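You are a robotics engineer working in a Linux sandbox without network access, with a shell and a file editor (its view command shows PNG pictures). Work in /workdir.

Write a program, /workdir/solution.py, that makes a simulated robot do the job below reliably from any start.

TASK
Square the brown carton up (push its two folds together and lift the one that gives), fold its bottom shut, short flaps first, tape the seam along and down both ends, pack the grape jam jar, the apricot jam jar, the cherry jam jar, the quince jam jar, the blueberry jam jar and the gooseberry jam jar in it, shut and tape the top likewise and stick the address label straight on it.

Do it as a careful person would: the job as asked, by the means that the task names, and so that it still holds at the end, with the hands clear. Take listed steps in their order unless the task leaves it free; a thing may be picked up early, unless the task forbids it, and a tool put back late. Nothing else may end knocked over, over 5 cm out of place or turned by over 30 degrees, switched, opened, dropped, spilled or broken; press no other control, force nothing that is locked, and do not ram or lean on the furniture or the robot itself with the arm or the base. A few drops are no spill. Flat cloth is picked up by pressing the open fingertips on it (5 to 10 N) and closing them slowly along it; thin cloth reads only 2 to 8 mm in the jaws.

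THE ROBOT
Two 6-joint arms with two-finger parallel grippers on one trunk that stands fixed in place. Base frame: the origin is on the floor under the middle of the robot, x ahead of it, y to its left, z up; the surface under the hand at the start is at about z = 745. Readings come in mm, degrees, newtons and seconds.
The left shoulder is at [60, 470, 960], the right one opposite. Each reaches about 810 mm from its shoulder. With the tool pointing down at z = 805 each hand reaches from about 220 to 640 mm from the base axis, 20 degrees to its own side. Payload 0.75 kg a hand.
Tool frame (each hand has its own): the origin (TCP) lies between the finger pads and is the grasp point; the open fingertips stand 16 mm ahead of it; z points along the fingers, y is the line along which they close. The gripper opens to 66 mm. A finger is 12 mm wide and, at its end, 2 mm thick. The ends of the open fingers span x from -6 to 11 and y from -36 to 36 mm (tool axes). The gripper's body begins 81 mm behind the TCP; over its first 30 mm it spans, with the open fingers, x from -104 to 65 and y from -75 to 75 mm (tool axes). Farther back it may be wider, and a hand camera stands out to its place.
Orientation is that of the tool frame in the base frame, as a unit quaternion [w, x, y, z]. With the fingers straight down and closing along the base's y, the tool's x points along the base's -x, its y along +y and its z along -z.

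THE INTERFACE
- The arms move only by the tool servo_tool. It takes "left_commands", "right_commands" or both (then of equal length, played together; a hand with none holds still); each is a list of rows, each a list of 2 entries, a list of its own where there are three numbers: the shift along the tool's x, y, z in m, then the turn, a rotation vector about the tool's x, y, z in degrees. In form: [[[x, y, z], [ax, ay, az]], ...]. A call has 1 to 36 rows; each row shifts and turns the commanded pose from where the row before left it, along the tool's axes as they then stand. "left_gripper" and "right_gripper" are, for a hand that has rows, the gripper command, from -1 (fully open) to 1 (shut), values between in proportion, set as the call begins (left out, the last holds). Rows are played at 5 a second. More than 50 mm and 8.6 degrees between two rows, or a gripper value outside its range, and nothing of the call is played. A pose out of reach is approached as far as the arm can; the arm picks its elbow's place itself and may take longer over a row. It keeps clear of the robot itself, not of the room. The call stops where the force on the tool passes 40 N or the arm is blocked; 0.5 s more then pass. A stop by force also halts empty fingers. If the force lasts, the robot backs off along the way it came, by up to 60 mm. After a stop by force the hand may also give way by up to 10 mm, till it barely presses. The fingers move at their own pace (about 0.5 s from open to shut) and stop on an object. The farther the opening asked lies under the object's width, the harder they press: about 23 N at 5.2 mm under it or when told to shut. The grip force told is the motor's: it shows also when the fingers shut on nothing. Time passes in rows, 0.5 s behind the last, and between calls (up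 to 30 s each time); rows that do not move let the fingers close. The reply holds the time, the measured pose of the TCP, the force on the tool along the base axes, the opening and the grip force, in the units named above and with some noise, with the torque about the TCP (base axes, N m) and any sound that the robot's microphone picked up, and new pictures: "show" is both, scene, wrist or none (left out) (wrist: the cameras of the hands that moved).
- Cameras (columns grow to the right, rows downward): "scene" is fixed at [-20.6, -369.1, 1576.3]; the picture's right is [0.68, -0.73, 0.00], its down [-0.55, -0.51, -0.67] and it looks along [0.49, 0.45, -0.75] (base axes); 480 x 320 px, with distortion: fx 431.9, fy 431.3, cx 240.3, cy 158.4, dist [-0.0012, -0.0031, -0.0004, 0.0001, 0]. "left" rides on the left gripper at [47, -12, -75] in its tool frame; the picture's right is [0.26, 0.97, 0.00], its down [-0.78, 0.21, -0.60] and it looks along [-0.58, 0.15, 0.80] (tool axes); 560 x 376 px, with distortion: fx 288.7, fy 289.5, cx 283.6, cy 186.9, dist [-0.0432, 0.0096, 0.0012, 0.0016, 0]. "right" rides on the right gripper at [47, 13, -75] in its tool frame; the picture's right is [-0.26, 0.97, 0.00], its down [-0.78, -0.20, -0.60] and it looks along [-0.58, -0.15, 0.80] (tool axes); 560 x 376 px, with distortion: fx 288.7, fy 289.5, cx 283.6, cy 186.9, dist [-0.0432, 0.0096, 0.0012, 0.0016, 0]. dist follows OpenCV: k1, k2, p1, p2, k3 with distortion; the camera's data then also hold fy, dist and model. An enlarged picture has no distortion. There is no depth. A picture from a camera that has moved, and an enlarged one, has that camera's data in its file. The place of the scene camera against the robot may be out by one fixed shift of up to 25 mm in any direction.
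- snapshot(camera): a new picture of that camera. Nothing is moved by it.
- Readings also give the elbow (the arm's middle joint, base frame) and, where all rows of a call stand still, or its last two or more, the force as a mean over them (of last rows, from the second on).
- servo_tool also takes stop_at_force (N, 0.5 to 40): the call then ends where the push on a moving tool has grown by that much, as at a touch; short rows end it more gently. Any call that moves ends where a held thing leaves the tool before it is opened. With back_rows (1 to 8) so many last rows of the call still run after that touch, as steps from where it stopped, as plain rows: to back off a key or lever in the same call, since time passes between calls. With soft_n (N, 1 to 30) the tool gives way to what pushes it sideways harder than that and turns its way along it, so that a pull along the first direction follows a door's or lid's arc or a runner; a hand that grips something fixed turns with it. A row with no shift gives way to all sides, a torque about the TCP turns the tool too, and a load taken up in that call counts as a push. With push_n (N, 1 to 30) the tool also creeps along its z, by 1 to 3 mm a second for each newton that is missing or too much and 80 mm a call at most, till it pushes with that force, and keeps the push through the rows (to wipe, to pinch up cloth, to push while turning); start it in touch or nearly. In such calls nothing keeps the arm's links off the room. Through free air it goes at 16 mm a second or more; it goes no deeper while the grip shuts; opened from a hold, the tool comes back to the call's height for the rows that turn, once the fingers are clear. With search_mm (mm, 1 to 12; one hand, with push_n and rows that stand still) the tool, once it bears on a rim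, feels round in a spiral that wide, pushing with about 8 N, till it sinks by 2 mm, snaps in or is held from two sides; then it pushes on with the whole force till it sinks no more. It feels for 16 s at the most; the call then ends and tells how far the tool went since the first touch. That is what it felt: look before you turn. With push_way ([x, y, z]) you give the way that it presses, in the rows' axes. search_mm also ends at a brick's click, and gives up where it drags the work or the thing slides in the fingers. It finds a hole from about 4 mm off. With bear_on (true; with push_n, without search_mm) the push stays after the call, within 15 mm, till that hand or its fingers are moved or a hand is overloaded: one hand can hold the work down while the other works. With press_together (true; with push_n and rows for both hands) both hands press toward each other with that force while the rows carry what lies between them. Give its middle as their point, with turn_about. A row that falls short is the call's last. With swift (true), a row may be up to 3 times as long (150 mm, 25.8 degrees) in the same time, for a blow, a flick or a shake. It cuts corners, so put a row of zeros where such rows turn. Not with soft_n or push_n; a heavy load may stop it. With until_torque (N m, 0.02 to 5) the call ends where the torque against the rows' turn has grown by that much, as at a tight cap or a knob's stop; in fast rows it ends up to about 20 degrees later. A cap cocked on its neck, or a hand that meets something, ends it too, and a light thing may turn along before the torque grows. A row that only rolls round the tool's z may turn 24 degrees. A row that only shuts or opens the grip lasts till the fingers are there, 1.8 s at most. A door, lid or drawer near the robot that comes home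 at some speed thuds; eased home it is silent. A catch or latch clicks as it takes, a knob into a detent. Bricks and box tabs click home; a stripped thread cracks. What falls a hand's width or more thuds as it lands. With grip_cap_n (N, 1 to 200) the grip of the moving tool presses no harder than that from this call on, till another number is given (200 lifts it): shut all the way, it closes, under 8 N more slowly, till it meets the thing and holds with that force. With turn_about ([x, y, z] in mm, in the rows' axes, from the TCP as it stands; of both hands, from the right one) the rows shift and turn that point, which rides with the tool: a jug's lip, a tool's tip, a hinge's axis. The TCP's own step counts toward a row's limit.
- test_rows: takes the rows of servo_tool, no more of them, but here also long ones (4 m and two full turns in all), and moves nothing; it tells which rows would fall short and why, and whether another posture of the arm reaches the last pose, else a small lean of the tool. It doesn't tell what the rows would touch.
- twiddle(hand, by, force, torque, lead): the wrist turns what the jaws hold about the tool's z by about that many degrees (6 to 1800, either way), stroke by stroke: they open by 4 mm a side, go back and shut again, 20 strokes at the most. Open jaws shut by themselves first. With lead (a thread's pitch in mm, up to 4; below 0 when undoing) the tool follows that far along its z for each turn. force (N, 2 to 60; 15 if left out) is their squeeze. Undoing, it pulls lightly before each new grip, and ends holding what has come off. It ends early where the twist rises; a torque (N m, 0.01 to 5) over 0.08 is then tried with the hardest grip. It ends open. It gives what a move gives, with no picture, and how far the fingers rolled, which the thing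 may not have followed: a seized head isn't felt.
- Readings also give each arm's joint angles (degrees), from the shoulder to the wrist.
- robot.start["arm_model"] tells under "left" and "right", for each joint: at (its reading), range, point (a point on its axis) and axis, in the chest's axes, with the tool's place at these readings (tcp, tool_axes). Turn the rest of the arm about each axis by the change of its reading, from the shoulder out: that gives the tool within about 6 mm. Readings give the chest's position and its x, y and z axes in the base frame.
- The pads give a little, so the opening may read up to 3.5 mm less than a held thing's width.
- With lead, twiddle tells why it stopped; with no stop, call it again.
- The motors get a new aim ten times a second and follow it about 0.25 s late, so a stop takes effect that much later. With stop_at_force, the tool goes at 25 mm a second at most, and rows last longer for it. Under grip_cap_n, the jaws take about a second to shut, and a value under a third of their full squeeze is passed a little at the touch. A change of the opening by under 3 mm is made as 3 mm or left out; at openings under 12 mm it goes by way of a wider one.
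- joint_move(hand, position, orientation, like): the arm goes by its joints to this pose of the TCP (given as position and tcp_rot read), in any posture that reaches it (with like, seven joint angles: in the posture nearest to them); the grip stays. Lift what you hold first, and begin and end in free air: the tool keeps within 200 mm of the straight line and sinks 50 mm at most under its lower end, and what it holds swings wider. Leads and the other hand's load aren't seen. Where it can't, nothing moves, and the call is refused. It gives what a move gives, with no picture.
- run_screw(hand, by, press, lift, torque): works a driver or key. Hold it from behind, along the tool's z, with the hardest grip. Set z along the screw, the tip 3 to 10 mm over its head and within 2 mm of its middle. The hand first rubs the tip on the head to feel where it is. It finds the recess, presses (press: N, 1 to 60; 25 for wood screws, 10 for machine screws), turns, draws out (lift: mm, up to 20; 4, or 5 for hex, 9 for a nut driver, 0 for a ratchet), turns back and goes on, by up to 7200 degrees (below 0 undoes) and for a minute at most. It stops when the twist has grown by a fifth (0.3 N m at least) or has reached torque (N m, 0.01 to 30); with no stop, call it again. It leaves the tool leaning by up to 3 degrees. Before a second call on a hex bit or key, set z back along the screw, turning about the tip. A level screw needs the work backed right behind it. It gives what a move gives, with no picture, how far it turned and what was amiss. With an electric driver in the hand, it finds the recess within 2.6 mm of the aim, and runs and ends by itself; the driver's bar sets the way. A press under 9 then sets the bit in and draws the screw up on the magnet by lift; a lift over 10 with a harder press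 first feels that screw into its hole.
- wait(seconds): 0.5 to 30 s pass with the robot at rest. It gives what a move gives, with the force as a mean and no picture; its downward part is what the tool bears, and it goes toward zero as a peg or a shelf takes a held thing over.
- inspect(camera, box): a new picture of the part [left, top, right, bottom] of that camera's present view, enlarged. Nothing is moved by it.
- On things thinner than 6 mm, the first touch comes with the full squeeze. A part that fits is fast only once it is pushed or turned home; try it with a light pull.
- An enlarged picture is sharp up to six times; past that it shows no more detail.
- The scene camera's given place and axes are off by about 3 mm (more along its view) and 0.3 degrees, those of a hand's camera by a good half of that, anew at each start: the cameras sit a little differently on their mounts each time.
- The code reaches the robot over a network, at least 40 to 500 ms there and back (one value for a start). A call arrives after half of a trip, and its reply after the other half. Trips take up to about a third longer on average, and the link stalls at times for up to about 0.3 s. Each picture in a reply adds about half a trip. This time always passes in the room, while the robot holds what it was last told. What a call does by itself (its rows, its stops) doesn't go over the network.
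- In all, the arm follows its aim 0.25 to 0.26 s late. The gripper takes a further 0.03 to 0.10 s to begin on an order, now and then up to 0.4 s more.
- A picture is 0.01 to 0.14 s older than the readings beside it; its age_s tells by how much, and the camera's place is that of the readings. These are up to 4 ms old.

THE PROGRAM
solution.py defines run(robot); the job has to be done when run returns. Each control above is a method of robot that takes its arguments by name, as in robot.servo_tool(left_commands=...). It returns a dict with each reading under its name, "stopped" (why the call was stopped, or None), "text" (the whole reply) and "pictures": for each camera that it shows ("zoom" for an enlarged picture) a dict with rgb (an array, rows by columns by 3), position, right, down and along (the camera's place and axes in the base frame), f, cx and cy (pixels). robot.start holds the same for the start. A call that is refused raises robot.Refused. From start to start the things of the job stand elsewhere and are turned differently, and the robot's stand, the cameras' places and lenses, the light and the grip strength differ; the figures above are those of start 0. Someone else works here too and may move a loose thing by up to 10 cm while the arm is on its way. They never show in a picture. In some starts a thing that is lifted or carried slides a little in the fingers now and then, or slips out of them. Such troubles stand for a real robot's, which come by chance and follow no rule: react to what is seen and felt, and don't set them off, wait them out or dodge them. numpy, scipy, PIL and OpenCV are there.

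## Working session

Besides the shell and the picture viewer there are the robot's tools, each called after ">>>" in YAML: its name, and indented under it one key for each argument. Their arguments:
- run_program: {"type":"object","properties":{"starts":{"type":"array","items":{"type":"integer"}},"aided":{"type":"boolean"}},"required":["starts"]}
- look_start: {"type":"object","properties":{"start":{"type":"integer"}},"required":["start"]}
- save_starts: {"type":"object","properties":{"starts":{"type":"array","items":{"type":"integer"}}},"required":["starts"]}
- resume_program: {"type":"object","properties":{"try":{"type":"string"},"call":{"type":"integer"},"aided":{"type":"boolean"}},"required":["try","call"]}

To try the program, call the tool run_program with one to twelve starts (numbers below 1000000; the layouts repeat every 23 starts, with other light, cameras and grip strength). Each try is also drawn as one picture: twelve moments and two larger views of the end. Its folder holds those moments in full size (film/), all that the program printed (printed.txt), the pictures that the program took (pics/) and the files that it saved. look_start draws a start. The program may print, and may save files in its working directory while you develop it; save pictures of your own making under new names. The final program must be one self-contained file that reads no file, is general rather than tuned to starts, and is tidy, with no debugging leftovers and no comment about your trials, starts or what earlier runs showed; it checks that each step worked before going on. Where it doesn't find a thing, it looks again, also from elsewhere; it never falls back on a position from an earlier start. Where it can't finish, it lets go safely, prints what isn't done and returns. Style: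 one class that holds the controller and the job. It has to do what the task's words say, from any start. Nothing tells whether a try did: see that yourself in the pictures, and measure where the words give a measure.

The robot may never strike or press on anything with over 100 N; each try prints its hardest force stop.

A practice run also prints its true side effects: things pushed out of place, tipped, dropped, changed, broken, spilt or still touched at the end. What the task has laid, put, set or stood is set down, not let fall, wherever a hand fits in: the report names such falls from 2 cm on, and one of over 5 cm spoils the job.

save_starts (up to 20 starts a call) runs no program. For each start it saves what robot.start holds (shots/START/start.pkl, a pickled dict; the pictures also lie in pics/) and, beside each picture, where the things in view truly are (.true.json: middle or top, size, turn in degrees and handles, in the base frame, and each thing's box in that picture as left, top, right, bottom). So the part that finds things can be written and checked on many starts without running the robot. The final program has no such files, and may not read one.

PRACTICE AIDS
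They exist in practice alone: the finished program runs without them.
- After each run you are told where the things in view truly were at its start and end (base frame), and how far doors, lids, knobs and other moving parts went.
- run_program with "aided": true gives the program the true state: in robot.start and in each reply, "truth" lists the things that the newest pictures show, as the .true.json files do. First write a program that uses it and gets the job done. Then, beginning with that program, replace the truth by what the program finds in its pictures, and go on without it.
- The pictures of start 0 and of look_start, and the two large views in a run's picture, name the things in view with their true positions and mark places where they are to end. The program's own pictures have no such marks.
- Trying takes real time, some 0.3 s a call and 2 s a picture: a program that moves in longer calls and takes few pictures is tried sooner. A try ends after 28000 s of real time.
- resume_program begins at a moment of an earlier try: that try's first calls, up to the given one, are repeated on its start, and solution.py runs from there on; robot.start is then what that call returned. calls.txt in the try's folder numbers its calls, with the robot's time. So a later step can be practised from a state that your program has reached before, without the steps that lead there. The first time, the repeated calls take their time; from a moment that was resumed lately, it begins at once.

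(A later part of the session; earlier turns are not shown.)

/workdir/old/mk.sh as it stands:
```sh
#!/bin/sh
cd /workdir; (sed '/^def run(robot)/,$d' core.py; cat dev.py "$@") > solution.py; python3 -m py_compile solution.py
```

```bash
cd /workdir && ls && wc -l p*.py dev2.py && cat mk.sh fin.py
```

```text
__pycache__
bak
cal.pkl
cal10.py
cal11.py
cal12.py
cal8.py
cal9.py
chk.py
chk2.py
core.py
des.py
dev.py
dev2.py
dry.py
drysum.sh
e1.py
e10.py
e2.py
e3.py
e4.py
e5.py
e6.py
e7.py
e8.py
e9.py
ed.py
ends.py
fin.py
final.py
gun.py
lay.py
lg.sh
m1.py
m2.py
m3.py
m4.py
mk.sh
mksurv.py
mktruth.py
mont.py
old
p1_geo.py
p2_img.py
p2b_fit.py
p3_ctl.py
p4_vis.py
p5_job.py
pics
pr_a.py
pr_j.py
probe.py
runs
savecal.py
shots
show.sh
sk.py
sm.sh
solution.py
st.py
start0
surv
t1.py
t10.py
t11.py
t12.py
t13.py
t14.py
t15.py
t16.py
t17.py
t18.py
t19.py
t2.py
t20.py
t21.py
t22.py
t23.py
t24.py
t25.py
t26.py
t3.py
t30.py
t31.py
t32.py
t33.py
t4.py
t40.py
t41.py
t42.py
t43.py
t44.py
t45.py
t46.py
t47.py
t48.py
t49.py
t5.py
t50.py
t51.py
t52.py
t53.py
t54.py
t55.py
t56.py
t57.py
t58.py
t59.py
t6.py
t60.py
t61.py
t62.py
t63.py
t64.py
t65.py
t66.py
t67.py
t68.py
t69.py
t7.py
t70.py
t71.py
t72.py
t73.py
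t74.py
t8.py
t9.py
tp.sh
truth
v
vt.py
   569 p1_geo.py
    91 p2_img.py
   307 p2b_fit.py
   303 p3_ctl.py
   200 p4_vis.py
  1047 p5_job.py
    18 pr_a.py
    18 pr_j.py
    18 probe.py
   171 dev2.py
  2742 total
#!/bin/sh
# mk.sh ["RESUME=(..)"] : dev build
cd /workdir; (cat p1_geo.py p2_img.py p2b_fit.py p3_ctl.py p4_vis.py p5_job.py dev2.py; for a in "$@"; do echo "$a"; done) > solution.py; python3 -m py_compile solution.py
"""clean build -> final.py"""
import re,sys
s=''.join(open(f).read() for f in 'p1_geo.py p2_img.py p2b_fit.py p3_ctl.py p4_vis.py p5_job.py'.split())
s=''.join(l for l in s.splitlines(True) if not re.match(r'\s*self\.(note\w*|mark)\(',l))
open('final.py','w').write(s); compile(s,'final.py','exec'); print(len(s.splitlines()),'lines',len(s),'chars')
```

```bash
cd /workdir && cat p5_job.py
```

```text
    # ------------------------------------------------------------------ setting the carton up

    def site(self, points, x, y, enough=40):
        """How good the best place near this one is, where the points that belong to it keep clear of everything, and it."""
        places = [(x + dx, y + dy) for dx in range(-10, 21, 5) for dy in range(-120, 36, 5)]
        return max((min(gaps(points(place), self.fixed()).min(), enough) - 0.2 * np.linalg.norm(place - vec(x, y)), place)
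                   for place in places)

    def at_work(self, state):
        """The carton upright where both hands have room to work on it, and the right arm can run the gun along it."""
        def placed(place):
            return changed(state, place, WORK_YAW + place[1] / 10, 0)

        def points(place):
            return np.r_[outline(placed(place)), skin([block((-135, -32, 0), (140, 32, 60), *carton_pose(placed(place)))])]

        return placed(self.site(points, 335, 10, 14)[1])

    def opening(self, state):
        """The side from which a hand hooks the flat in this state, its poses and the pinning hand's, and how well they suit."""
        def planned(side):
            hooks, pins = HANDS[::side]
            hook, hook_room = self.choose(hooks, partial(hooking, side), product((-35, -15), (45, 55, 65)),
                                          [(state, 0, 10), (state, 0), (state, 40), (state, 90)])
            if min(hook_room, room) < -10:
                return side, None, None, min(hook_room, room) - 20
            options = product((-80, -95), (47, 41, 36), (0, -10, 10, -20, 20, -30, 30), (1, -1))
            pin, pin_room = self.choose(pins, partial(pinning, side, state), options,
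                                        [(134, 30), (131, 0), (104, 0)], self.fixed() + [rising], 0, 7)
            return side, hook, pin, min(room, hook_room + 4, pin_room)

        room = 2 * gaps(outline(state), self.fixed()).min()
        rising = block((-170, -110, 70), (170, 110, 140), ground(state)[0], rot(EZ, state[2]))
        return max(map(planned, (1, -1)), key=lambda found: found[-1])

    def lay_out(self):
        """Slide the flat to where both hands can work on it, its folds near and far."""
        def score(state):
            value = self.opening(state)[-1]
            return min(value, self.standing_up(opened(state), upright)[1]) if value > -15 else value

        def as_goal(state):
            value = score(state)
            if value > -15:
                for hand in HANDS:
                    value = min(value, 6 + best(ALONGS, partial(self.room_to_squeeze, state, hand, 90), 4)[1])
            return value

        upright = self.standing(opened(self.box)[4])
        places = [changed(self.box, vec(x, y) + 170 * heading(yaw)[:2], yaw)
                  for x, y, yaw in product((198, 212), range(-95, 96, 10), range(-15, 16, 5))]
        places.sort(key=lambda state: abs(abs(state[1]) - 55) + 3 * abs(state[2] - 4 * np.sign(state[1]))
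                    + abs(state[0] - 368) + 0.3 * abs(state[1] - self.box[1]))
        goal, value = best(places, as_goal, enough=7)
        for slides in range(7):
            self.note("GOAL", goal[:3], round(value))
            room = score(self.box) if abs(wrap(self.box[2])) < 20 else -99
            if room > min(3, value - 3) - 1.5 * slides:
                return
            if not self.slide(goal):
                if room > -8:
                    return
                places = [state for state in places if abs(state - goal).max() > 12]
                goal, value = best(places, as_goal, enough=7)
        raise RuntimeError("the flat carton won't slide into place")

    def room_to_squeeze(self, state, hand, facing, along):
        return best((-1, 1), lambda roll: self.suits(hand, [squeezing(hand, facing, along, roll, state, 6)])[0])[1]

    def way_to_slide(self, goal):
        """Search for a way to slide the flat to the goal; gives the first grip on it and the states that it passes."""
        start, cell = self.box, vec(14, 14, 8)
        target = np.round(np.r_[goal[:2] - start[:2], wrap(goal[2] - start[2])] / cell)
        grips = [(facing, left, right) for facing in (0, 90, 180, 270) for left in ALONGS
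                 for right in (left, left - 34, left + 34) if max(abs(left), abs(right)) < (136 if facing % 180 else 75)]

        def state(node):
            return goal if all(node == target) else start + np.r_[cell * node, np.zeros(10)]

        @cache
        def free(node):
            return gaps(outline(state(node)), self.fixed()).min()

        @cache
        def fits(node, hand, facing, along):
            return self.room_to_squeeze(state(node), hand, facing, along)

        def room(node, grip):
            if free(node) < min(3, free((0, 0, 0)), free(tuple(target))) or sin(state(node)[2] + grip[0]) < 0.1:
                return -99
            return min(max(free(node), 0), *[fits(node, hand, grip[0], along) for hand, along in zip(HANDS, grip[1:])])

        queue, seen = [(0, 0, (((0, 0, 0), grip),)) for grip in grips], set()
        while queue and len(seen) < 30000:
            _, cost, way = heappop(queue)
            node, grip = way[-1]
            if way[-1] in seen or seen.add(way[-1]) or room(node, grip) < -4:
                continue
            if all(node == target):
                leg = [state(node) for node, _ in takewhile(lambda part: part[1] == way[0][1], way)]
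                self.note("WAY", len(seen), round(cost), [(state(n)[:3].round().tolist(), g) for (n, g), (_, h) in zip(way, way[1:] + ((0, 0),)) if g != h])
                return way[0][1], leg[1:] or leg
            cost += max(0, 8 - room(node, grip)) / 3 + abs(grip[1] - grip[2]) / 200
            moves = [(tuple(a + b for a, b in zip(node, by)), grip, np.linalg.norm(by))
                     for by in product((-1, 0, 1), repeat=3)]
            for near, other, length in moves + [(node, other, 6) for other in grips if node != (0, 0, 0)]:
                heappush(queue, (cost + length + 3 * np.linalg.norm(near - target), cost + length, (*way, (near, other))))
        return None, []

    def slide(self, goal):
        """Squeeze the flat between both hands, and slide it as far toward the goal as one grip allows, if any does."""
        start, (grip, path) = self.box, self.way_to_slide(goal)
        for count in range(len(path), 0, -1):
            path = path[:count]
            found = [self.choose(hand, partial(squeezing, hand, grip[0], along), [(-1,), (1,)],
                                 [(state, 6) for state in (start, *path)]) for hand, along in zip(HANDS, grip[1:])]
            if min(value for _, value in found) > -6:
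                break
        else:
            return False
        hands = {hand: maker for hand, (maker, _) in zip(HANDS, found)}
        self.go_both(hands, [(start, 10, 40), (path[-1],)])
        self.confirm()

        def squeeze(state, force):
            return {hand: SIDE[hand] * force * heading(state[2] + grip[0]) for hand in HANDS}

        self.move_both(hands, (start, 9, 12), (start, 9), grip=66, step=8)
        self.move_both(hands, (start, -2), step=2, pushes=squeeze(start, 7))
        self.move_both(hands, *[(state, -2) for state in path], step=8, pushes=squeeze(path[-1], 7))
        self.move_both(hands, (path[-1], 8), step=3, pushes=squeeze(start, 0))
        self.move_both(hands, (path[-1], 15, 50))
        self.find_carton(path[-1], start)
        return True

    def open_up(self):
        """Pin the flat's lower side down, push the far fold against the pin and lift it."""
        self.lay_out()
        flat, (_, u, v) = self.box, ground(self.box)
        side, hooking_at, pin = self.opening(flat)[:3]
        (hooks, pins), pull, hook = HANDS[::side], unit(u + 0.28 * side * v), partial(hooking_at, flat)
        self.note("PIN", side, pin.args[2:])
        self.go(pins, pin(134, 30), pin(104, 0))
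        self.go(hooks, moved(hook(0, 10), 40 * EZ), hook(90))
        self.confirm()
        self.move(pins, pin(131, 8), grip=0)
        self.move(pins, pin(131, -7), step=2)
        level = self.lag(pins)[2] - 7
        self.note("table", round(level, 1))
        self.move(pins, pin(133, level + 5.5), pin(124, level + 5.5), step=2)
        self.settle(pins, 1)
        self.move(pins, pin(114, level + 5.5), pin(111, level + 3), pin(108, level - 1), step=2)
        self.note("landed", round(self.lag(pins)[2] - 1, 1))
        self.move(pins, pin(108, level + 2), push=-10 * EZ)
        hook = partial(hooking_at, self.confirm(hooks))
        self.move(hooks, moved(hook(0, 10), 12 * EZ), hook(0, 10), step=4, grip=66)
        self.move(hooks, hook(0), step=3, push=-4 * pull)
        self.move(hooks, hook(6), hook(12), step=4)
        self.note_state()
        self.move(pins, pin(104, level + 2), step=3, push=4 * side * v - 10 * EZ)
        self.play({hand: [self.aim(hand)] * 3 for hand in HANDS}, pushes={pins: 5 * pull - 25 * EZ, hooks: -10 * pull})
        self.move(hooks, hook(18, 0, 136), hook(25, 0, 136), step=4)
        self.note_state()
        self.move(hooks, *[hook(angle, 3, 130) for angle in range(30, 91, 5)], step=12)
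        self.note_state()
        self.move(hooks, *[hook(angle, 3, 130) for angle in range(85, 34, -5)], hook(35, 25), step=15, push=0 * EZ)
        self.move(pins, pin(104, level + 10), pin(134, 30), push=0 * EZ)
        self.find_carton(opened(flat), flat)
        if self.box[4] < 25:
            raise RuntimeError("the carton stays flat")

    def standing(self, skew):
        """The tube upright with its folds left and right, where it has room to swing as it lands and to be squeezed."""
        def sited(line):
            tube, *squeezed = [carton(0, 0, line - diagonal(angle)[1], 0, angle) for angle in (skew, 90, 135)]
            points = outline(*squeezed, *[changed(tube, swing * ground(tube)[2][:2]) for swing in (-35, 0, 35)])
            value, place = self.site(lambda place: points + vec(*place, 0), 345, 40, 30)
            return value - 0.3 * abs(line - 90), changed(tube, place)

        return max(map(sited, (90, 80, 100, 72)), key=lambda found: found[0])[1]

    def standing_up(self, lying, upright, any_way=False):
        """A hand, its poses that stand the lying tube up and the state that they end in, and how well they suit."""
        def way(hand, about, *option):
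            end = changed(upright, yaw=lying[2] + wrap(upright[2] + about - lying[2]))
            return hand, carrying(lying, end, 90, 2, *option), end

        options = product(["right"], [0], (-65, -80), (0, -15, 15), (25, 35), (1, -1))
        if any_way:
            options = product(HANDS[::-1], (0, 180), (-65, -80, -45), (0, -15, 15, -30, 30, 45), (25, 35, 48), (1, -1))
        option, value = best(options, lambda option: self.suits(*way(*option)[:2])[0])
        return way(*option), value

    def pinch(self, hand):
        if not 0.8 < self.grip(hand, 0) < 9:
            raise RuntimeError("the jaws missed the flap")

    def carry(self, hand, poses, end):
        """Take the carton by a flap and set it down in another state."""
        self.go(hand, *poses)
        self.confirm()
        self.move(hand, poses[1], step=15, grip=66)
        self.pinch(hand)
        self.way_back[hand] = partial(self.retrace, hand, poses[1:-1])
        self.move(hand, *poses[2:-2])
        self.note_state()
        self.release(hand)
        self.move(hand, poses[-2], step=3)
        self.shift(hand, max(0, self.lag(hand)[2] - 5) * EZ)
        self.note_state()
        self.grip(hand, 30)
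        self.note_state()
        self.move(hand, poses[-1])
        self.note_state()
        self.find_carton(end, self.box)

    def turn_to(self, place, yaw):
        """Lift the upright carton a little by a long flap, and set it down at this place and yaw, or halfway there."""
        start = self.box
        turns = sorted((wrap(yaw - start[2]), wrap(yaw + 180 - start[2])), key=abs)
        options = [(hand, changed(start, place, start[2] + share * turn), 35, flap, along, lean, 0, roll)
                   for share in (1, 0.5) for turn in turns if abs(turn) < 125 for lean in (0, 15, -15)
                   for along in (0, -40, 40) for hand in HANDS for flap in (2, 0) for roll in (1, -1)]
        (hand, *option), value = best(options, lambda o: self.suits(o[0], carrying(start, *o[1:]))[0], 6)
        self.note("TURN", hand, option[0][:3], option[1:], round(value))
        if value < -10:
            raise RuntimeError("no hand has room to turn the carton")
        self.carry(hand, carrying(start, *option), option[0])

    def square_up(self):
        """Squeeze the two folds toward each other, farther each time, until the tube springs back square.

        Half-open jaws centre the folds; a sharp fold would jam deep in them, so it is pushed with narrow ones.
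        """
        def room(hand):
            poses = [cradling(hand, self.box, *key) for key in ((self.box[4], 70), (self.box[4],), (150,))]
            return self.suits(hand, poses)[0]

        farthest = 142
        for _ in range(8):
            tube, skew = self.box, self.box[4]
            if skew > 85:
                return
            if abs(fold_line(tube) - 90) > 25 or min(map(room, HANDS)) < -5:
                upright = self.standing(skew)
                self.turn_to(upright[:2], upright[2])
                continue
            hands = {hand: partial(cradling, hand, tube) for hand in HANDS}
            width, end = (26, farthest) if skew > 57 else (np.interp(skew, (28, 52), (8, 15)), 108)
            self.go_both(hands, [(skew, 70), (skew,), (150,)])
            self.confirm()
            self.move_both(hands, (skew, 10), grip=60, step=15)
            self.move_both(hands, (skew, 7), grip=26)
            self.move_both(hands, (skew, 9, width), step=5)
            self.move_both(hands, (skew, 9, width), grip=width)
            self.move_both(hands, (skew, 0, width), step=4)
            self.move_both(hands, *[(angle, -4, width) for angle in np.linspace(skew, end, 12)], step=10)
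            self.note_state()
            self.call("wait", seconds=6)
            self.move_both(hands, *[(angle, 0, width) for angle in np.linspace(end, skew, 8)], (skew, 30), step=10)
            sprung = 65 if end < farthest else 90
            self.find_carton(changed(tube, yaw=tube[2] + diagonal(skew)[1] - diagonal(sprung)[1], skew=sprung), tube)
            farthest += 5 * (skew > 57)
        raise RuntimeError("the carton won't stay square")

    def clasp(self, hands, path, steps):
        """Take the carton between both hands by its end walls, and let it go again; the path's keys are for `tipping`."""
        self.go_both(hands, path)
        self.confirm()
        legs = [(path[1:2], 12, 0), (path[2:3], 2, 7), *[(path[a:b], step, 7) for a, b, step in steps],
                (path[-2:-1], 1, 0), (path[-1:], 12, 0)]
        for keys, step, force in legs:
            self.move_both(hands, *keys, step=step, grip=66,
< truncated lines 275-750 >
...        raise RuntimeError("the carton hasn't turned over")

    # ------------------------------------------------------------------ packing

    def spread_flaps(self):
        """Bend the short flaps outward, to make room for the hand."""
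        self.upright()

        def rolling(flap, farthest, lean, roll, share, back=0):
            return backed(pinching(self.box, flap, -share * farthest, 29, 0, lean, roll), back)

        hands = {hand: self.plan(hand, partial(rolling, 2 - SIDE[hand]), product((55, 45), (0, -15, 15, -30, 30, -45), (1, -1)),
                                 [(0, 60), (0,), (0.5,), (1,), (0.55, 50)]) for hand in HANDS}
        self.go_both(hands, [(0, 60), (1,)])
        self.confirm()
        self.move_both(hands, (0,), grip=44)
        self.move_both(hands, (0,), (0,), (0,), grip=0)
        self.move_both(hands, *zip(np.linspace(0.1, 1, 10)), pushes=dict.fromkeys(HANDS, -3 * EZ))
        self.move_both(hands, *zip(np.linspace(0.9, 0.55, 5)), pushes=dict.fromkeys(HANDS, 0 * EZ))
        self.move_both(hands, (0.55,), (0.55,), grip=30)
        self.move_both(hands, (0.55, 55))
        self.find_carton(changed(self.box, upper=(0, -27, 0, -27)))

    def spare_places(self, name):
        """Level places on the jars' board and beside it, where this jar would be clear of everything; the roomiest first."""
        (x, y, yaw), blocks = self.places["board"], self.fixed(name, "board") + plates(self.box)
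        places = [vec(x, y, TABLE + 10 * (abs(across) < 90)) + along * heading(yaw) + across * heading(yaw + 90)
                  for along in (0, -45, 45, -90, 90) for across in (0, -45, 45, -145, 145)]
        room = gaps(np.array(places) + 30 * EZ, blocks)
        return [places[k] for k in np.argsort(-room.clip(0, 80), kind="stable") if room[k] > 45 and places[k][1] < 540]

    def turn_jar(self, name, middle, yaws, last):
        """Take a jar leaning toward one of the yaws, and set it down with that side under it.

        If the arm has no room for that, the jar is only moved to where it has.
        """
        blocks, places = self.fixed(name) + plates(self.box), self.spare_places(name)[:8]

        def poses(yaw, lean, roll, turn, place, swing):
            rest = JAR_HEIGHT / 2 if last and turn else JAR_RADIUS
            take, leave = across_jar(middle, yaw, lean, roll), across_jar(place + (rest - 2) * EZ, yaw + swing, lean - turn, roll)
            return [backed(take, 70), take, moved(take, 85 * EZ), moved(leave, 85 * EZ), leave, backed(leave, 70)]

        def score(option):
            (yaw, _, roll, turn, place, swing), value = option, self.suits("left", poses(*option), blocks)[0]
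            if value > -5 and not (last and turn):
                value = min(value, self.suits("left", [across_jar(place + 25 * EZ, yaw + swing, 45, roll)], blocks)[0])
            return value

        for turn, leans in ((90, (45, 35, 55)), (0, (0, 20, -20, -45)))[:1 + last]:
            takes = [take for take in product(yaws, leans, (1, -1))
                     if self.suits("left", [backed(across_jar(middle, *take), 70), across_jar(middle, *take)], blocks)[0] > -3]
            option, value = best([(*take, turn, place, swing) for place in places
                                  for swing in (0, 45, -45, 90, -90, 135, -135) for take in takes[:6]], score, 4)
            if value > -5:
                break
        else:
            raise RuntimeError(f"the left hand has no room to stand the {name} jam jar up")
        self.note("QUARTER", option, round(value))
        way = poses(*option)
        self.go("left", *way)
        self.move("left", backed(way[1], 40))
        self.settle("left")
        self.move("left", way[1], step=8)
        self.grip_jar(name, way[1:-1])
        self.move("left", *way[2:4], moved(way[4], 15 * EZ))
        self.move("left", way[4], step=4)
        self.release("left")
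        self.put(name, option[4] + JAR_HEIGHT * EZ)
        self.grip("left", 66)
        self.move("left", way[5], step=12)
        return option

    def grip_jar(self, name, way):
        if not 40 < self.grip("left", 0) < 56:
            raise RuntimeError(f"the jaws missed the {name} jam jar")
        self.jar, self.load["left"] = name, (0.15, vec(0, 0, 30), NO_LOAD[2])
        self.way_back["left"] = partial(self.retrace, "left", way)

    def stand_jar(self, name):
        """Find a jar that may have fallen, and stand it upright, a quarter turn at a time."""
        for _ in range(5):
            state = self.find_jar(name)
            if state[4] == 0:
                return
            self.turn_jar(name, jar_middle(state), [state[2] + 180] if state[4] == 90 else range(0, 360, 30), state[4] == 90)
        raise RuntimeError(f"the {name} jam jar won't stand")

    def pack(self, name):
        """Lift a jar from where it stands, and stand it in its place in the carton."""
        along, across = SLOTS[JARS.index(name)]
        self.centre(name != JARS[0])
        if min(self.box[6], self.box[8]) > -15:
            self.spread_flaps()
        M, K = carton_pose(self.box)
        if name in self.sought and (abs((self.places[name] - M) @ K)[:2] > (LONG, SHORT)).any():
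            self.stand_jar(name)
        self.sought.add(name)
        self.find("left", name, yaw_of(self.places[name] - self.arm["left"][1]))
        others = self.fixed(name)

        def lid(height=0):
            M, u, v = self.upright()
            place = M + np.interp(height, (80, 170), (62 * along, 31 * along - 31)) * u + 31 * across * v
            return vec(*place[:2], TABLE + (7.5 if along else 3.5) + JAR_HEIGHT + height)

        def in_carton(pitch, lean, height):
            _, u, v = self.upright()
            return tips_at(lid(height) - 14 * EZ, rot(u, lean * across) @ rot(v, -pitch) @ frame(-EZ, x=-across * v))

        def at_jar(pitch, lean, turn, height):
            inward = (self.arm["left"][1] - self.places[name]) * (1, 1, 0)
            inward *= np.interp(height, (80, 170), (0, max(0, 1 - 520 / np.linalg.norm(inward))))
            return tips_at(self.places[name] + inward + (height - 14) * EZ, rot(EZ, turn) @ in_carton(pitch, lean, 0)[1])

        def poses(*option):
            return [*[at_jar(*option, height) for height in (45, 0, 80, 170)],
                    *[in_carton(*option[:2], height) for height in (170, 80, 0)]]

        if np.linalg.norm(self.places[name] - lid()) > 14:
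            options = product((11 * along, 11 * along + 5), (10, 16, 21), sorted(range(-170, 181, 10), key=abs))
            option, value = best(options, lambda option: self.suits("left", poses(*option), others)[0], 5)
            self.note("PACK", option, round(value))
            if value < -8:
                raise RuntimeError(f"the left hand has no room to pack the {name} jam jar")
            jar, slot = partial(at_jar, *option), partial(in_carton, *option[:2])
            self.go("left", *poses(*option))
            self.places[name] = self.confirm_thing("left", name)
            self.move("left", jar(20))
            self.settle("left")
            self.move("left", jar(0), step=8)
            self.grip_jar(name, poses(*option)[1:])
            self.move("left", jar(20), step=8)
            self.move("left", jar(80), jar(170), slot(170), step=30)
            self.box = self.confirm("right")
            self.move("left", slot(80))
            self.settle("left")
            self.move("left", slot(15), step=12)
            self.move("left", slot(-2), step=4)
            self.release("left")
            self.put(name, lid())
            self.grip("left", 57)
            self.move("left", slot(80), slot(105), step=15)
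            self.note_jars()
            self.confirm_thing("left", name)
            self.move("left", slot(150), step=15)
        self.things.pop(name)

    # ------------------------------------------------------------------ label

    def stick_label(self):
        """Peel the label off its feeder, lay it along the carton's top and wipe it down."""
        M, u, v = self.upright()
        self.find("right", "label", self.places["label"][2] + 20, least=0.55, rises=(70, 60), distances=(260, 300))
        middle, way = vec(*self.places["label"][:2], LABEL_LEVEL), heading(self.places["label"][2])

        def taking(turn, lean, roll, along, height):
            R = frame(slant(rot(EZ, turn) @ way, lean), x=roll * np.cross(EZ, way))
            return tips_at(middle + (along - LABEL_LENGTH / 2) * way + height * EZ, R)

        def laying(turn, lean, roll, along, height):
            R = rot(v, 5) @ rot(EZ, yaw_of(u) - yaw_of(way)) @ taking(turn, lean, roll, 0, 0)[1]
            return tips_at(self.on_label(along, height), R)

        def wiping(lean, turn, roll, along, height):
            return tips_at(self.on_label(along, height + 2), frame(slant(rot(EZ, turn) @ -v, lean), y=roll * v))

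        def poses(option):
            return [taking(*option, *key) for key in ((-40, 15), (13, 0), (25, 125))] + [
                laying(*option, *key) for key in ((-18, 110), (-41, 24), (-85, 35))]

        def score(option):
            return min(self.suits("right", poses(option)[:3], self.fixed("label") + plates(self.box), 30)[0],
                       self.suits("right", poses(option), self.fixed("label"), 30)[0])

        option, value = best(product((15, 30, 0, 45, 60), (65, 55), (-1, 1)), score, 1)
        self.note("LABEL", option, round(value))
        if value < -8:
            raise RuntimeError("the right hand has no room at the label")
        take, lay = partial(taking, *option), partial(laying, *option)
        wipe = self.plan("left", wiping, product((30, 20, 10), (0, 20, -20, 40), (1, -1)),
                         [(50, 110), (45, 0), (-50, 0)], width=0)
        self.go("right", *poses(option))
        self.move("right", take(-15, 3), step=10, grip=26)
        self.confirm_thing("right", "label")
        self.settle("right")
        self.move("right", take(13, 0), step=6)
        self.grip("right", 0)
        self.move("right", take(13, 15), take(16, 35), take(22, 60), take(25, 125), step=5)
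        self.way_back["right"] = partial(self.retrace, "right", [take(13, 0), take(16, 35), take(25, 125), lay(-18, 110)])
        self.box = self.confirm("left")
        self.move("right", lay(-18, 110))
        self.go("left", wipe(50, 110), wipe(45, 0), wipe(-50, 0))
        self.move("right", lay(-18, 80))
        self.release("right")
        self.move("right", *[lay(*key) for key in ((-18, 62), (-27, 50), (-36, 36), (-41, 24))], step=5)
        self.move("left", wipe(45, 12), grip=0)
        self.move("left", wipe(45, -1), step=4, push=-8 * EZ)
        self.move("left", wipe(10, -1), step=8)
        self.grip("right", 14)
        self.move("right", lay(-55, 22), lay(-85, 35), step=5)
        self.shift("right", 60 * EZ - 80 * EY)
        self.move("left", wipe(-50, -1), step=8)
        self.shift("left", 100 * EZ, push=0 * EZ)

    def on_label(self, along, height):
        """A point over the line on the carton's top along which the label is to lie."""
        M, u, v = self.upright()
        return M + along * u - 25 * v + (HINGE[0] + BOARD / 2 + height) * EZ

    def labelled(self):
        """Does the label lie on the carton's top?"""
        middle = self.on_label(0, 0)
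        place, support = locate([self.view(hand) for hand in HANDS], "white", partial(label_shape, height=middle[2]),
                                vec(*middle[:2], self.box[2]), (10, 10, 6), 48, range(-30, 31, 6))
        self.note_label(place, support)
        if borne_out(support) > 0.4 and abs(place[2] - self.box[2]) > 10:
            self.undone.append("getting the label straight")
        return borne_out(support) > 0.4

    def label(self):
        if not self.labelled():
            self.stick_label()
            self.find_carton()
            if not self.labelled():
                raise RuntimeError("the label isn't on the carton")

    # ------------------------------------------------------------------ the job

    def retrace(self, hand, poses):
        """Bring what the hand holds back along the way that it came."""
        poses = line(poses[0], poses, 10)
        here = np.argmin([np.linalg.norm(p - self.aim(hand)[0]) for p, _ in poses])
        self.move(hand, *poses[here::-1], push=0 * EZ)

    def draw_off(self, hand):
        ways = [moved(backed(self.aim(hand), back), up * EZ) for back, up in ((55, 22), (0, 55), (35, 0))]
        ways = [way for way in ways if behind(way) < max(0, behind(self.aim(hand))) + 1]
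        way, value = best(ways, lambda way: self.suits(hand, [self.aim(hand), way], [], q=self.q[hand])[0], -4)
        if value > -12:
            self.move(hand, way, step=12)

    def let_go(self, *hands):
        """Put back what the hands hold, open them, and draw them off the work."""
        for hand in hands or HANDS:
            if hand in self.way_back:
                with suppress(RuntimeError):
                    self.shift(hand, 15 * EZ, push=0 * EZ)
                self.way_back[hand]()
                self.release(hand)
            self.grip(hand, self.last[hand + "_gripper_width"] + 25, push=0 * EZ)
            self.draw_off(hand)

    def recover(self):
        self.let_go()
        if "unseen" not in self.things:
            self.find_carton(thorough=True)

    def persist(self, step, recover, tries=7):
        """Do a step; after trouble, recover and try it again."""
        for attempt in range(tries):
            try:
                if attempt:
                    recover()
                return step()
            except (RuntimeError, self.robot.Refused) as trouble:
                print("Trouble:", trouble)
                self.note_trouble(trouble)
        raise RuntimeError("it failed too often")

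    def steps(self):
        return [("finding the things", self.find_things),
                ("squaring the carton up", self.set_up),
                ("shutting and taping its bottom", partial(self.close_end, True)),
                ("turning it over", self.turn_over),
                *[(f"packing the {name} jam jar", partial(self.pack, name)) for name in JARS],
                ("shutting and taping its top", partial(self.close_end, False)),
                ("sticking the label on", self.label)]

    def work(self):
        steps = self.steps()
        with suppress(RuntimeError):
            while steps:
                self.persist(steps[0][1], self.recover)
                steps.pop(0)
        for hand in HANDS * 2 if steps else ():
            with suppress(RuntimeError, self.robot.Refused):
                self.let_go(hand)
        for hand in HANDS:
            with suppress(RuntimeError, self.robot.Refused):
                if hand not in self.way_back:
                    self.park(hand)
        self.undone += [name for name, _ in steps]
        print("Not done: " + "; ".join(self.undone) if self.undone else "The parcel is done.")


def run(robot):
    Packer(robot).work()
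```

```bash
cd /workdir && sed -n 262,520p p5_job.py
```

```text
            sprung = 65 if end < farthest else 90
            self.find_carton(changed(tube, yaw=tube[2] + diagonal(skew)[1] - diagonal(sprung)[1], skew=sprung), tube)
            farthest += 5 * (skew > 57)
        raise RuntimeError("the carton won't stay square")

    def clasp(self, hands, path, steps):
        """Take the carton between both hands by its end walls, and let it go again; the path's keys are for `tipping`."""
        self.go_both(hands, path)
        self.confirm()
        legs = [(path[1:2], 12, 0), (path[2:3], 2, 7), *[(path[a:b], step, 7) for a, b, step in steps],
                (path[-2:-1], 1, 0), (path[-1:], 12, 0)]
        for keys, step, force in legs:
            self.move_both(hands, *keys, step=step, grip=66,
                           pushes={hand: -SIDE[hand] * force * heading(keys[0][1]) for hand in HANDS})
            self.note_state()

    def shove(self, place, yaw):
        """Slide the upright carton between both hands to this place and yaw, or part of the way."""
        M = self.upright()[0] + 10 * EZ
        way = np.r_[place - M[:2], 0, wrap(yaw - self.box[2])]

        def keys(share, swing):
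            points = [(M + t * way[:3], self.box[2] + t * way[3], swing) for t in np.linspace(0, share, 5)]
            (start, *first), (end, *last) = points[0], points[-1]
            return [(start + 40 * EZ, *first, 35), (start, *first, 8), *[(*point, 0) for point in points],
                    (end, *last, 5), (end + 40 * EZ, *last, 35)]

        def planned(*option):
            return {hand: self.choose(hand, partial(tipping, hand), [(1,), (-1,)], keys(*option)) for hand in HANDS}

        option, value = best(product((1, 0.5), (0, -20, 20, -40, 40)),
                             lambda option: min(found[1] for found in planned(*option).values()), 3)
        self.note("SHOVE", way, option, round(value))
        if value < -8:
            raise RuntimeError("the hands have no room round the carton")
        self.clasp({hand: found[0] for hand, found in planned(*option).items()}, keys(*option), [(3, 7, 5)])
        self.find_carton(changed(self.box, M[:2] + option[0] * way[:2], self.box[2] + option[0] * way[3]), self.box)

    def centre(self, loaded=False, slack=1.7):
        """Bring the upright carton to where both hands and the tape gun have room."""
        for _ in range(3):
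            goal, light = self.at_work(self.box), not loaded and max(self.box[5], self.box[7]) < 15
            off = max(np.linalg.norm(self.box[:2] - goal[:2]) / 11, abs(wrap(2 * (self.box[2] - goal[2]))) / 4)
            if off < slack:
                return
            (self.turn_to if light else self.shove)(goal[:2], goal[2])

    def set_up(self):
        """From whatever state the flat carton has got to, make it a square tube that stands on its flaps."""
        if self.box[4] < 25:
            self.open_up()
        if self.box[3] > 45:
            upright = self.standing(self.box[4])
            way, value = self.standing_up(self.box, upright)
            if value < -3:
                way, value = self.standing_up(self.box, upright, any_way=True)
            self.note("STAND", way[0], way[2][:3], round(value))
            if value < -10:
                raise RuntimeError("no hand reaches the lying tube's flap")
            self.carry(*way)
        if self.box[3] > 45:
            raise RuntimeError("the carton doesn't stand")
        self.square_up()
        self.centre(slack=1)

    # ------------------------------------------------------------------ flaps

    def upright(self):
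        """The upright carton's middle, and the ways along it (away from the robot) and across it."""
        if abs(wrap(self.box[2] - WORK_YAW)) > 90:
            self.box = np.r_[self.box[:2], wrap(self.box[2] + 180), self.box[3:5],
                             np.roll(self.box[5:].reshape(2, 4), 2, 1).ravel()]
        return carton_pose(self.box)[0], *ground(self.box)[1:]

    def roll_flap(self, flap, farthest, rest):
        """Take a flap in the jaws, roll it to an angle and let it go at another; unlike a push, that shifts nothing."""
        self.upright()
        first, blocks = self.box[5 + flap], self.fixed() + plates(self.box)[5 - flap % 2:8:2]

        def rolling(hand, along, lean, roll, angle, back=0):
            return backed(pinching(self.box, flap, angle, 25, along, lean, roll), back)

        def score(option):
            poses = [rolling(*option, *key) for key in ((first, 70), (first,), ((first + farthest) / 2,), (farthest,))]
            return self.suits(option[0], poses, blocks, 30)[0]

        option, value = best(product(HANDS[::1 if flap > 1 else -1], (0, 15, -15), (0, 10, -10, 20, -20), (1, -1)), score, 6)
        self.note("ROLL", option, round(value))
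        if value < -12:
            raise RuntimeError("no hand has room at the flap")
        hand, roll = option[0], partial(rolling, *option)
        self.go(hand, roll(first, 70), roll(farthest))
        self.confirm()
        self.move(hand, roll(first), step=15, grip=44)
        self.pinch(hand)
        self.move(hand, *map(roll, np.linspace(first, farthest, 10)), push=-6 * EZ)
        self.note_state()
        self.move(hand, *map(roll, np.linspace(farthest, rest, 4)[1:]), push=0 * EZ)
        self.grip(hand, 30)
        self.move(hand, roll(rest - 2, 75))
        self.find_carton(changed(self.box, upper=np.where(np.arange(4) == flap, rest, self.box[5:9])))

    def crease_short_flaps(self, deepest):
        """Fold each short flap in beyond level while the other hand backs the carton, and let it spring back."""
        for flap in (0, 2, 1, 3):
            self.upright()
            if flap % 2 == 0 and self.box[5 + flap] > 18:
                self.roll_flap(flap, -35, -10)
            if flap % 2 and self.box[5 + flap] < 15:
                self.roll_flap(flap, 48, 24)
                if self.box[5 + flap] < 8:
                    self.roll_flap(2 * np.argmax(self.box[5:9:2]), -24, -8)
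                    self.roll_flap(flap, 48, 24)
        M, u, _ = self.upright()
        first = {"left": self.box[8], "right": self.box[6]}
        options = list(product((20, 30), (0, 10, -10, 20, -20, 30, -30), (1, -1)))
        hands = {hand: self.plan(hand, partial(folding, M, -SIDE[hand] * u, False, 44, 0), options,
                                 [(first[hand], 95, 18), (0, 15), (45, 50), (90, 50), (deepest, 50)]) for hand in HANDS}
        for hand in HANDS:
            self.go(hand, hands[hand](first[hand], 95, 18), hands[hand](90, 50))
        self.confirm(within=13)
        self.play({hand: line(self.aim(hand), [hands[hand](first[hand], 55, out) for out in (18, 4)], 12)
                   for hand in HANDS}, dict.fromkeys(HANDS, 44))
        for hand in HANDS:
            sweep = [hands[hand](angle, 54) for angle in np.linspace(first[hand], deepest, 9)]
            self.move(hand, *sweep, *sweep[:1:-1], step=12)
        self.move_both(hands, (20, 95, 10))
        self.find_carton(changed(self.box, upper=(self.box[5], 55, self.box[7], 55)))
        if min(self.box[6], self.box[8]) < 30:
            raise RuntimeError("a short flap stays up")

    def hold_short_flaps(self):
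        """The open right hand holds both short flaps down, one under each finger; returns its pose over them."""
        M, u, v = self.upright()
        left = partial(folding, M, u, False, 0, 20, 35, 0, 1)
        right = partial(folding, M, -u, False, 66, 15, 0, -14, -1)
        self.go("left", left(20, 85), left(90, 42))
        self.go("right", right(30, 90), right(92, 66), moved(right(92, 67), 60 * EZ))
        self.confirm()
        self.move("left", left(45, 50), left(70, 44), left(93, 42), step=12, grip=0)
        self.move("right", right(35, 55), right(45, 52), right(70, 52), right(92, 54), step=12, grip=66)
        self.move("right", moved(right(92, 69), -3 * EZ), step=5, push=-6 * EZ - 2 * u)
        goal = self.aim("right")
        for _ in range(3):
            short = (self.measured("right")[0] - goal[0]) @ u
            if short > 2:
                self.shift("right", -0.8 * short * u, step=3)
        self.move("left", left(70, 44), left(45, 50), left(10, 95, 10), step=12)
        self.box = changed(self.box, upper=(self.box[5], 90, self.box[7], 90))
        self.note_state()
        return moved(right(92, 67), 70 * EZ)

    def start_long_flap(self, empty):
        """The left hand folds its long flap over the short ones; gives the poses by which it lets go again.

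        The empty carton would slide away from a push, so there the jaws take the flap and roll it.
        """
        (M, _, v), beside = self.upright(), self.fixed() + self.other_arm("left")
        if empty:
            roll = self.plan("left", lambda along, lean, roll, angle: pinching(self.box, 2, angle, 16, along, lean, roll),
                             product((-70, -55), (55, 45), (1, -1)), [(0,), (25,), (45,)], beside)
            self.go("left", backed(roll(0), 70), roll(65))
            self.move("left", roll(0), step=15, grip=40)
            self.pinch("left")
            self.move("left", *map(roll, range(5, 46, 5)), push=-8 * EZ)
            return [roll(55), roll(65)], [roll(55), roll(45), roll(35)], backed(roll(30), 70)
        push = self.plan("left", partial(creeping, M, -v), product((-60, -75), (50, 35, 65), (-1, 1)),
                         [(0, 95, 25), (0, 58), (48, 52), (65, 52)], beside, 0)
        self.go("left", push(0, 95, 25), push(65, 52))
        self.move("left", push(0, 62, 20), step=12, grip=0)
        self.move("left", *[push(angle, 60) for angle in (0, 8, 15, 22, 30)], push(40, 55), push(48, 52), step=8)
        return [push(65, 52)], [push(45, 55), push(25, 60)], push(10, 95, 10)

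    def shut_flaps(self, empty):
        """Shut the upper flaps, short ones first; the left hand ends astride the seam and holds them."""
        fresh = (self.box[5:9] < (25, 45, 25, 45)).any()
        if fresh:
            self.crease_short_flaps(115 if empty else 106)
            above = self.hold_short_flaps()
            onward, back, away = self.start_long_flap(empty)
            self.note("LONG", self.lag("left"), self.last["left_gripper_width"])
            if np.linalg.norm(self.lag("left")) > 16 or self.last["left_gripper_width"] > 10:
                raise RuntimeError("a short flap is in the long one's way")
            self.move("right", above, step=12, push=0 * EZ)
            self.move("left", *onward, step=8, push=-12 * EZ * empty)
            self.box = changed(self.box, upper=(self.box[5], 90, 65, 90))
            self.note_state()
        M, u, v = self.upright()

        def pushing(middle, side, roll, angle, radius, out=0):
            return folding(M, v, True, 0, np.interp(angle, (60, 90), (middle, -45)), 30, side, roll, angle, radius, out)

        right = self.plan("right", pushing, product((15, 0, -15), (0, 10, -10, 20, -20, 30, -30), (-1, 1)),
                          [(0, 95, 30), (0, 50), (45, 50), (90, 50)], self.fixed() + self.other_arm("right"), 0)
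        self.go("right", right(0, 95, 30), right(90, 50))
        self.move("right", right(0, 60, 20), step=12, grip=0)
        self.move("right", *[right(angle, 61) for angle in (0, 8, 15, 22, 30)], right(45, 55), right(60, 52), step=8)
        self.note_state()
        self.move("right", right(75, 50), right(90, 48), step=8, push=-15 * EZ)
        self.note_state()
        if fresh:
            self.move("left", *back, step=8, push=0 * EZ)
            self.grip("left", 30)
            self.move("left", away)
        self.box = changed(self.box, upper=(85, 90, 32, 90))
        self.note_state()

        def astride(along, side, roll, angle, radius, out=0):
            return creeping(M, -v, along, side, roll, angle, radius, out - 33, 0)

        left = self.plan("left", astride, product((-15, -25), (50, 40, 60), (-1, 1)), [(0, 100, 5), (30, 52), (90, 38)],
                         self.fixed() + self.other_arm("left"))
        self.go("left", left(0, 100, 5), left(90, 38))
        self.grip("left", 66)
        self.move("left", left(10, 55), left(30, 52), left(45, 48), left(60, 44), step=10)
        self.move("left", left(75, 41), left(90, 38), step=6, push=-25 * EZ)
        self.note_state()
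        if abs(self.lag("left")[2]) > 8:
            raise RuntimeError("the flaps don't lie flat")
        self.move("right", right(70, 55), moved(right(60, 55), 60 * EZ - 50 * v), step=12, push=0 * EZ)
        self.find_carton(changed(self.box, upper=SHUT), changed(self.box, upper=(52, 85, 85, 85)), hands=["right"])
        if not is_shut(self.box):
            raise RuntimeError("a flap has sprung open")

    # ------------------------------------------------------------------ tape

    def holding_gun(self, place, axes, spot=np.zeros(3)):
        """The right hand's pose that has this spot of the gun at the place, and the gun's axes so."""
        point, R = seat_of(self.seat)
        return place + axes @ (point - spot), axes @ R

    def resting_gun(self, place, height=0, nose=0):
        """The pose that holds the gun at or above a place; with its nose up, the wrist keeps from going straight."""
        return self.holding_gun(vec(*place[:2], GUN_LEVEL + height), rot(EZ, place[2]) @ rot(EY, -nose))

    def taping(self, along, height, tilt, shift=0):
        """The pose that has the gun's roller so far along the seam from its middle, and so high above it.

        A steep gun leans a little aside, to keep the wrist from going straight.
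        """
        (M, u, _), tilt = self.upright(), min(tilt, self.steepest)
        place = M + along * u + (HINGE[0] + BOARD / 2 + height) * EZ + shift
        axes = rot(u, np.interp(tilt, (-19, -13), (0, -4))) @ gun_axes(rot(EZ, self.swerve) @ u, tilt)
        return self.holding_gun(place, axes, ROLLER)

    def plan_taping(self):
        """Turn the gun a little off the seam's line, or hold it less steep, if the arm can't get round otherwise."""
        def score(option):
            self.steepest, self.swerve = option
            return self.suits("right", [self.taping(*key) for key in TAPE_WAY], [])[0]

        option, value = best(product((-13, -15, -17, -19), sorted(range(-6, 7), key=abs)), score, 0)
        self.note("SWERVE", option, round(value))
        if value < -8:
            raise RuntimeError("the carton stands out of the tape gun's reach")
        self.steepest, self.swerve = option

    def take_gun(self):
        """Take the tape gun by its handle, and hold it ready beyond the carton's far end."""
```

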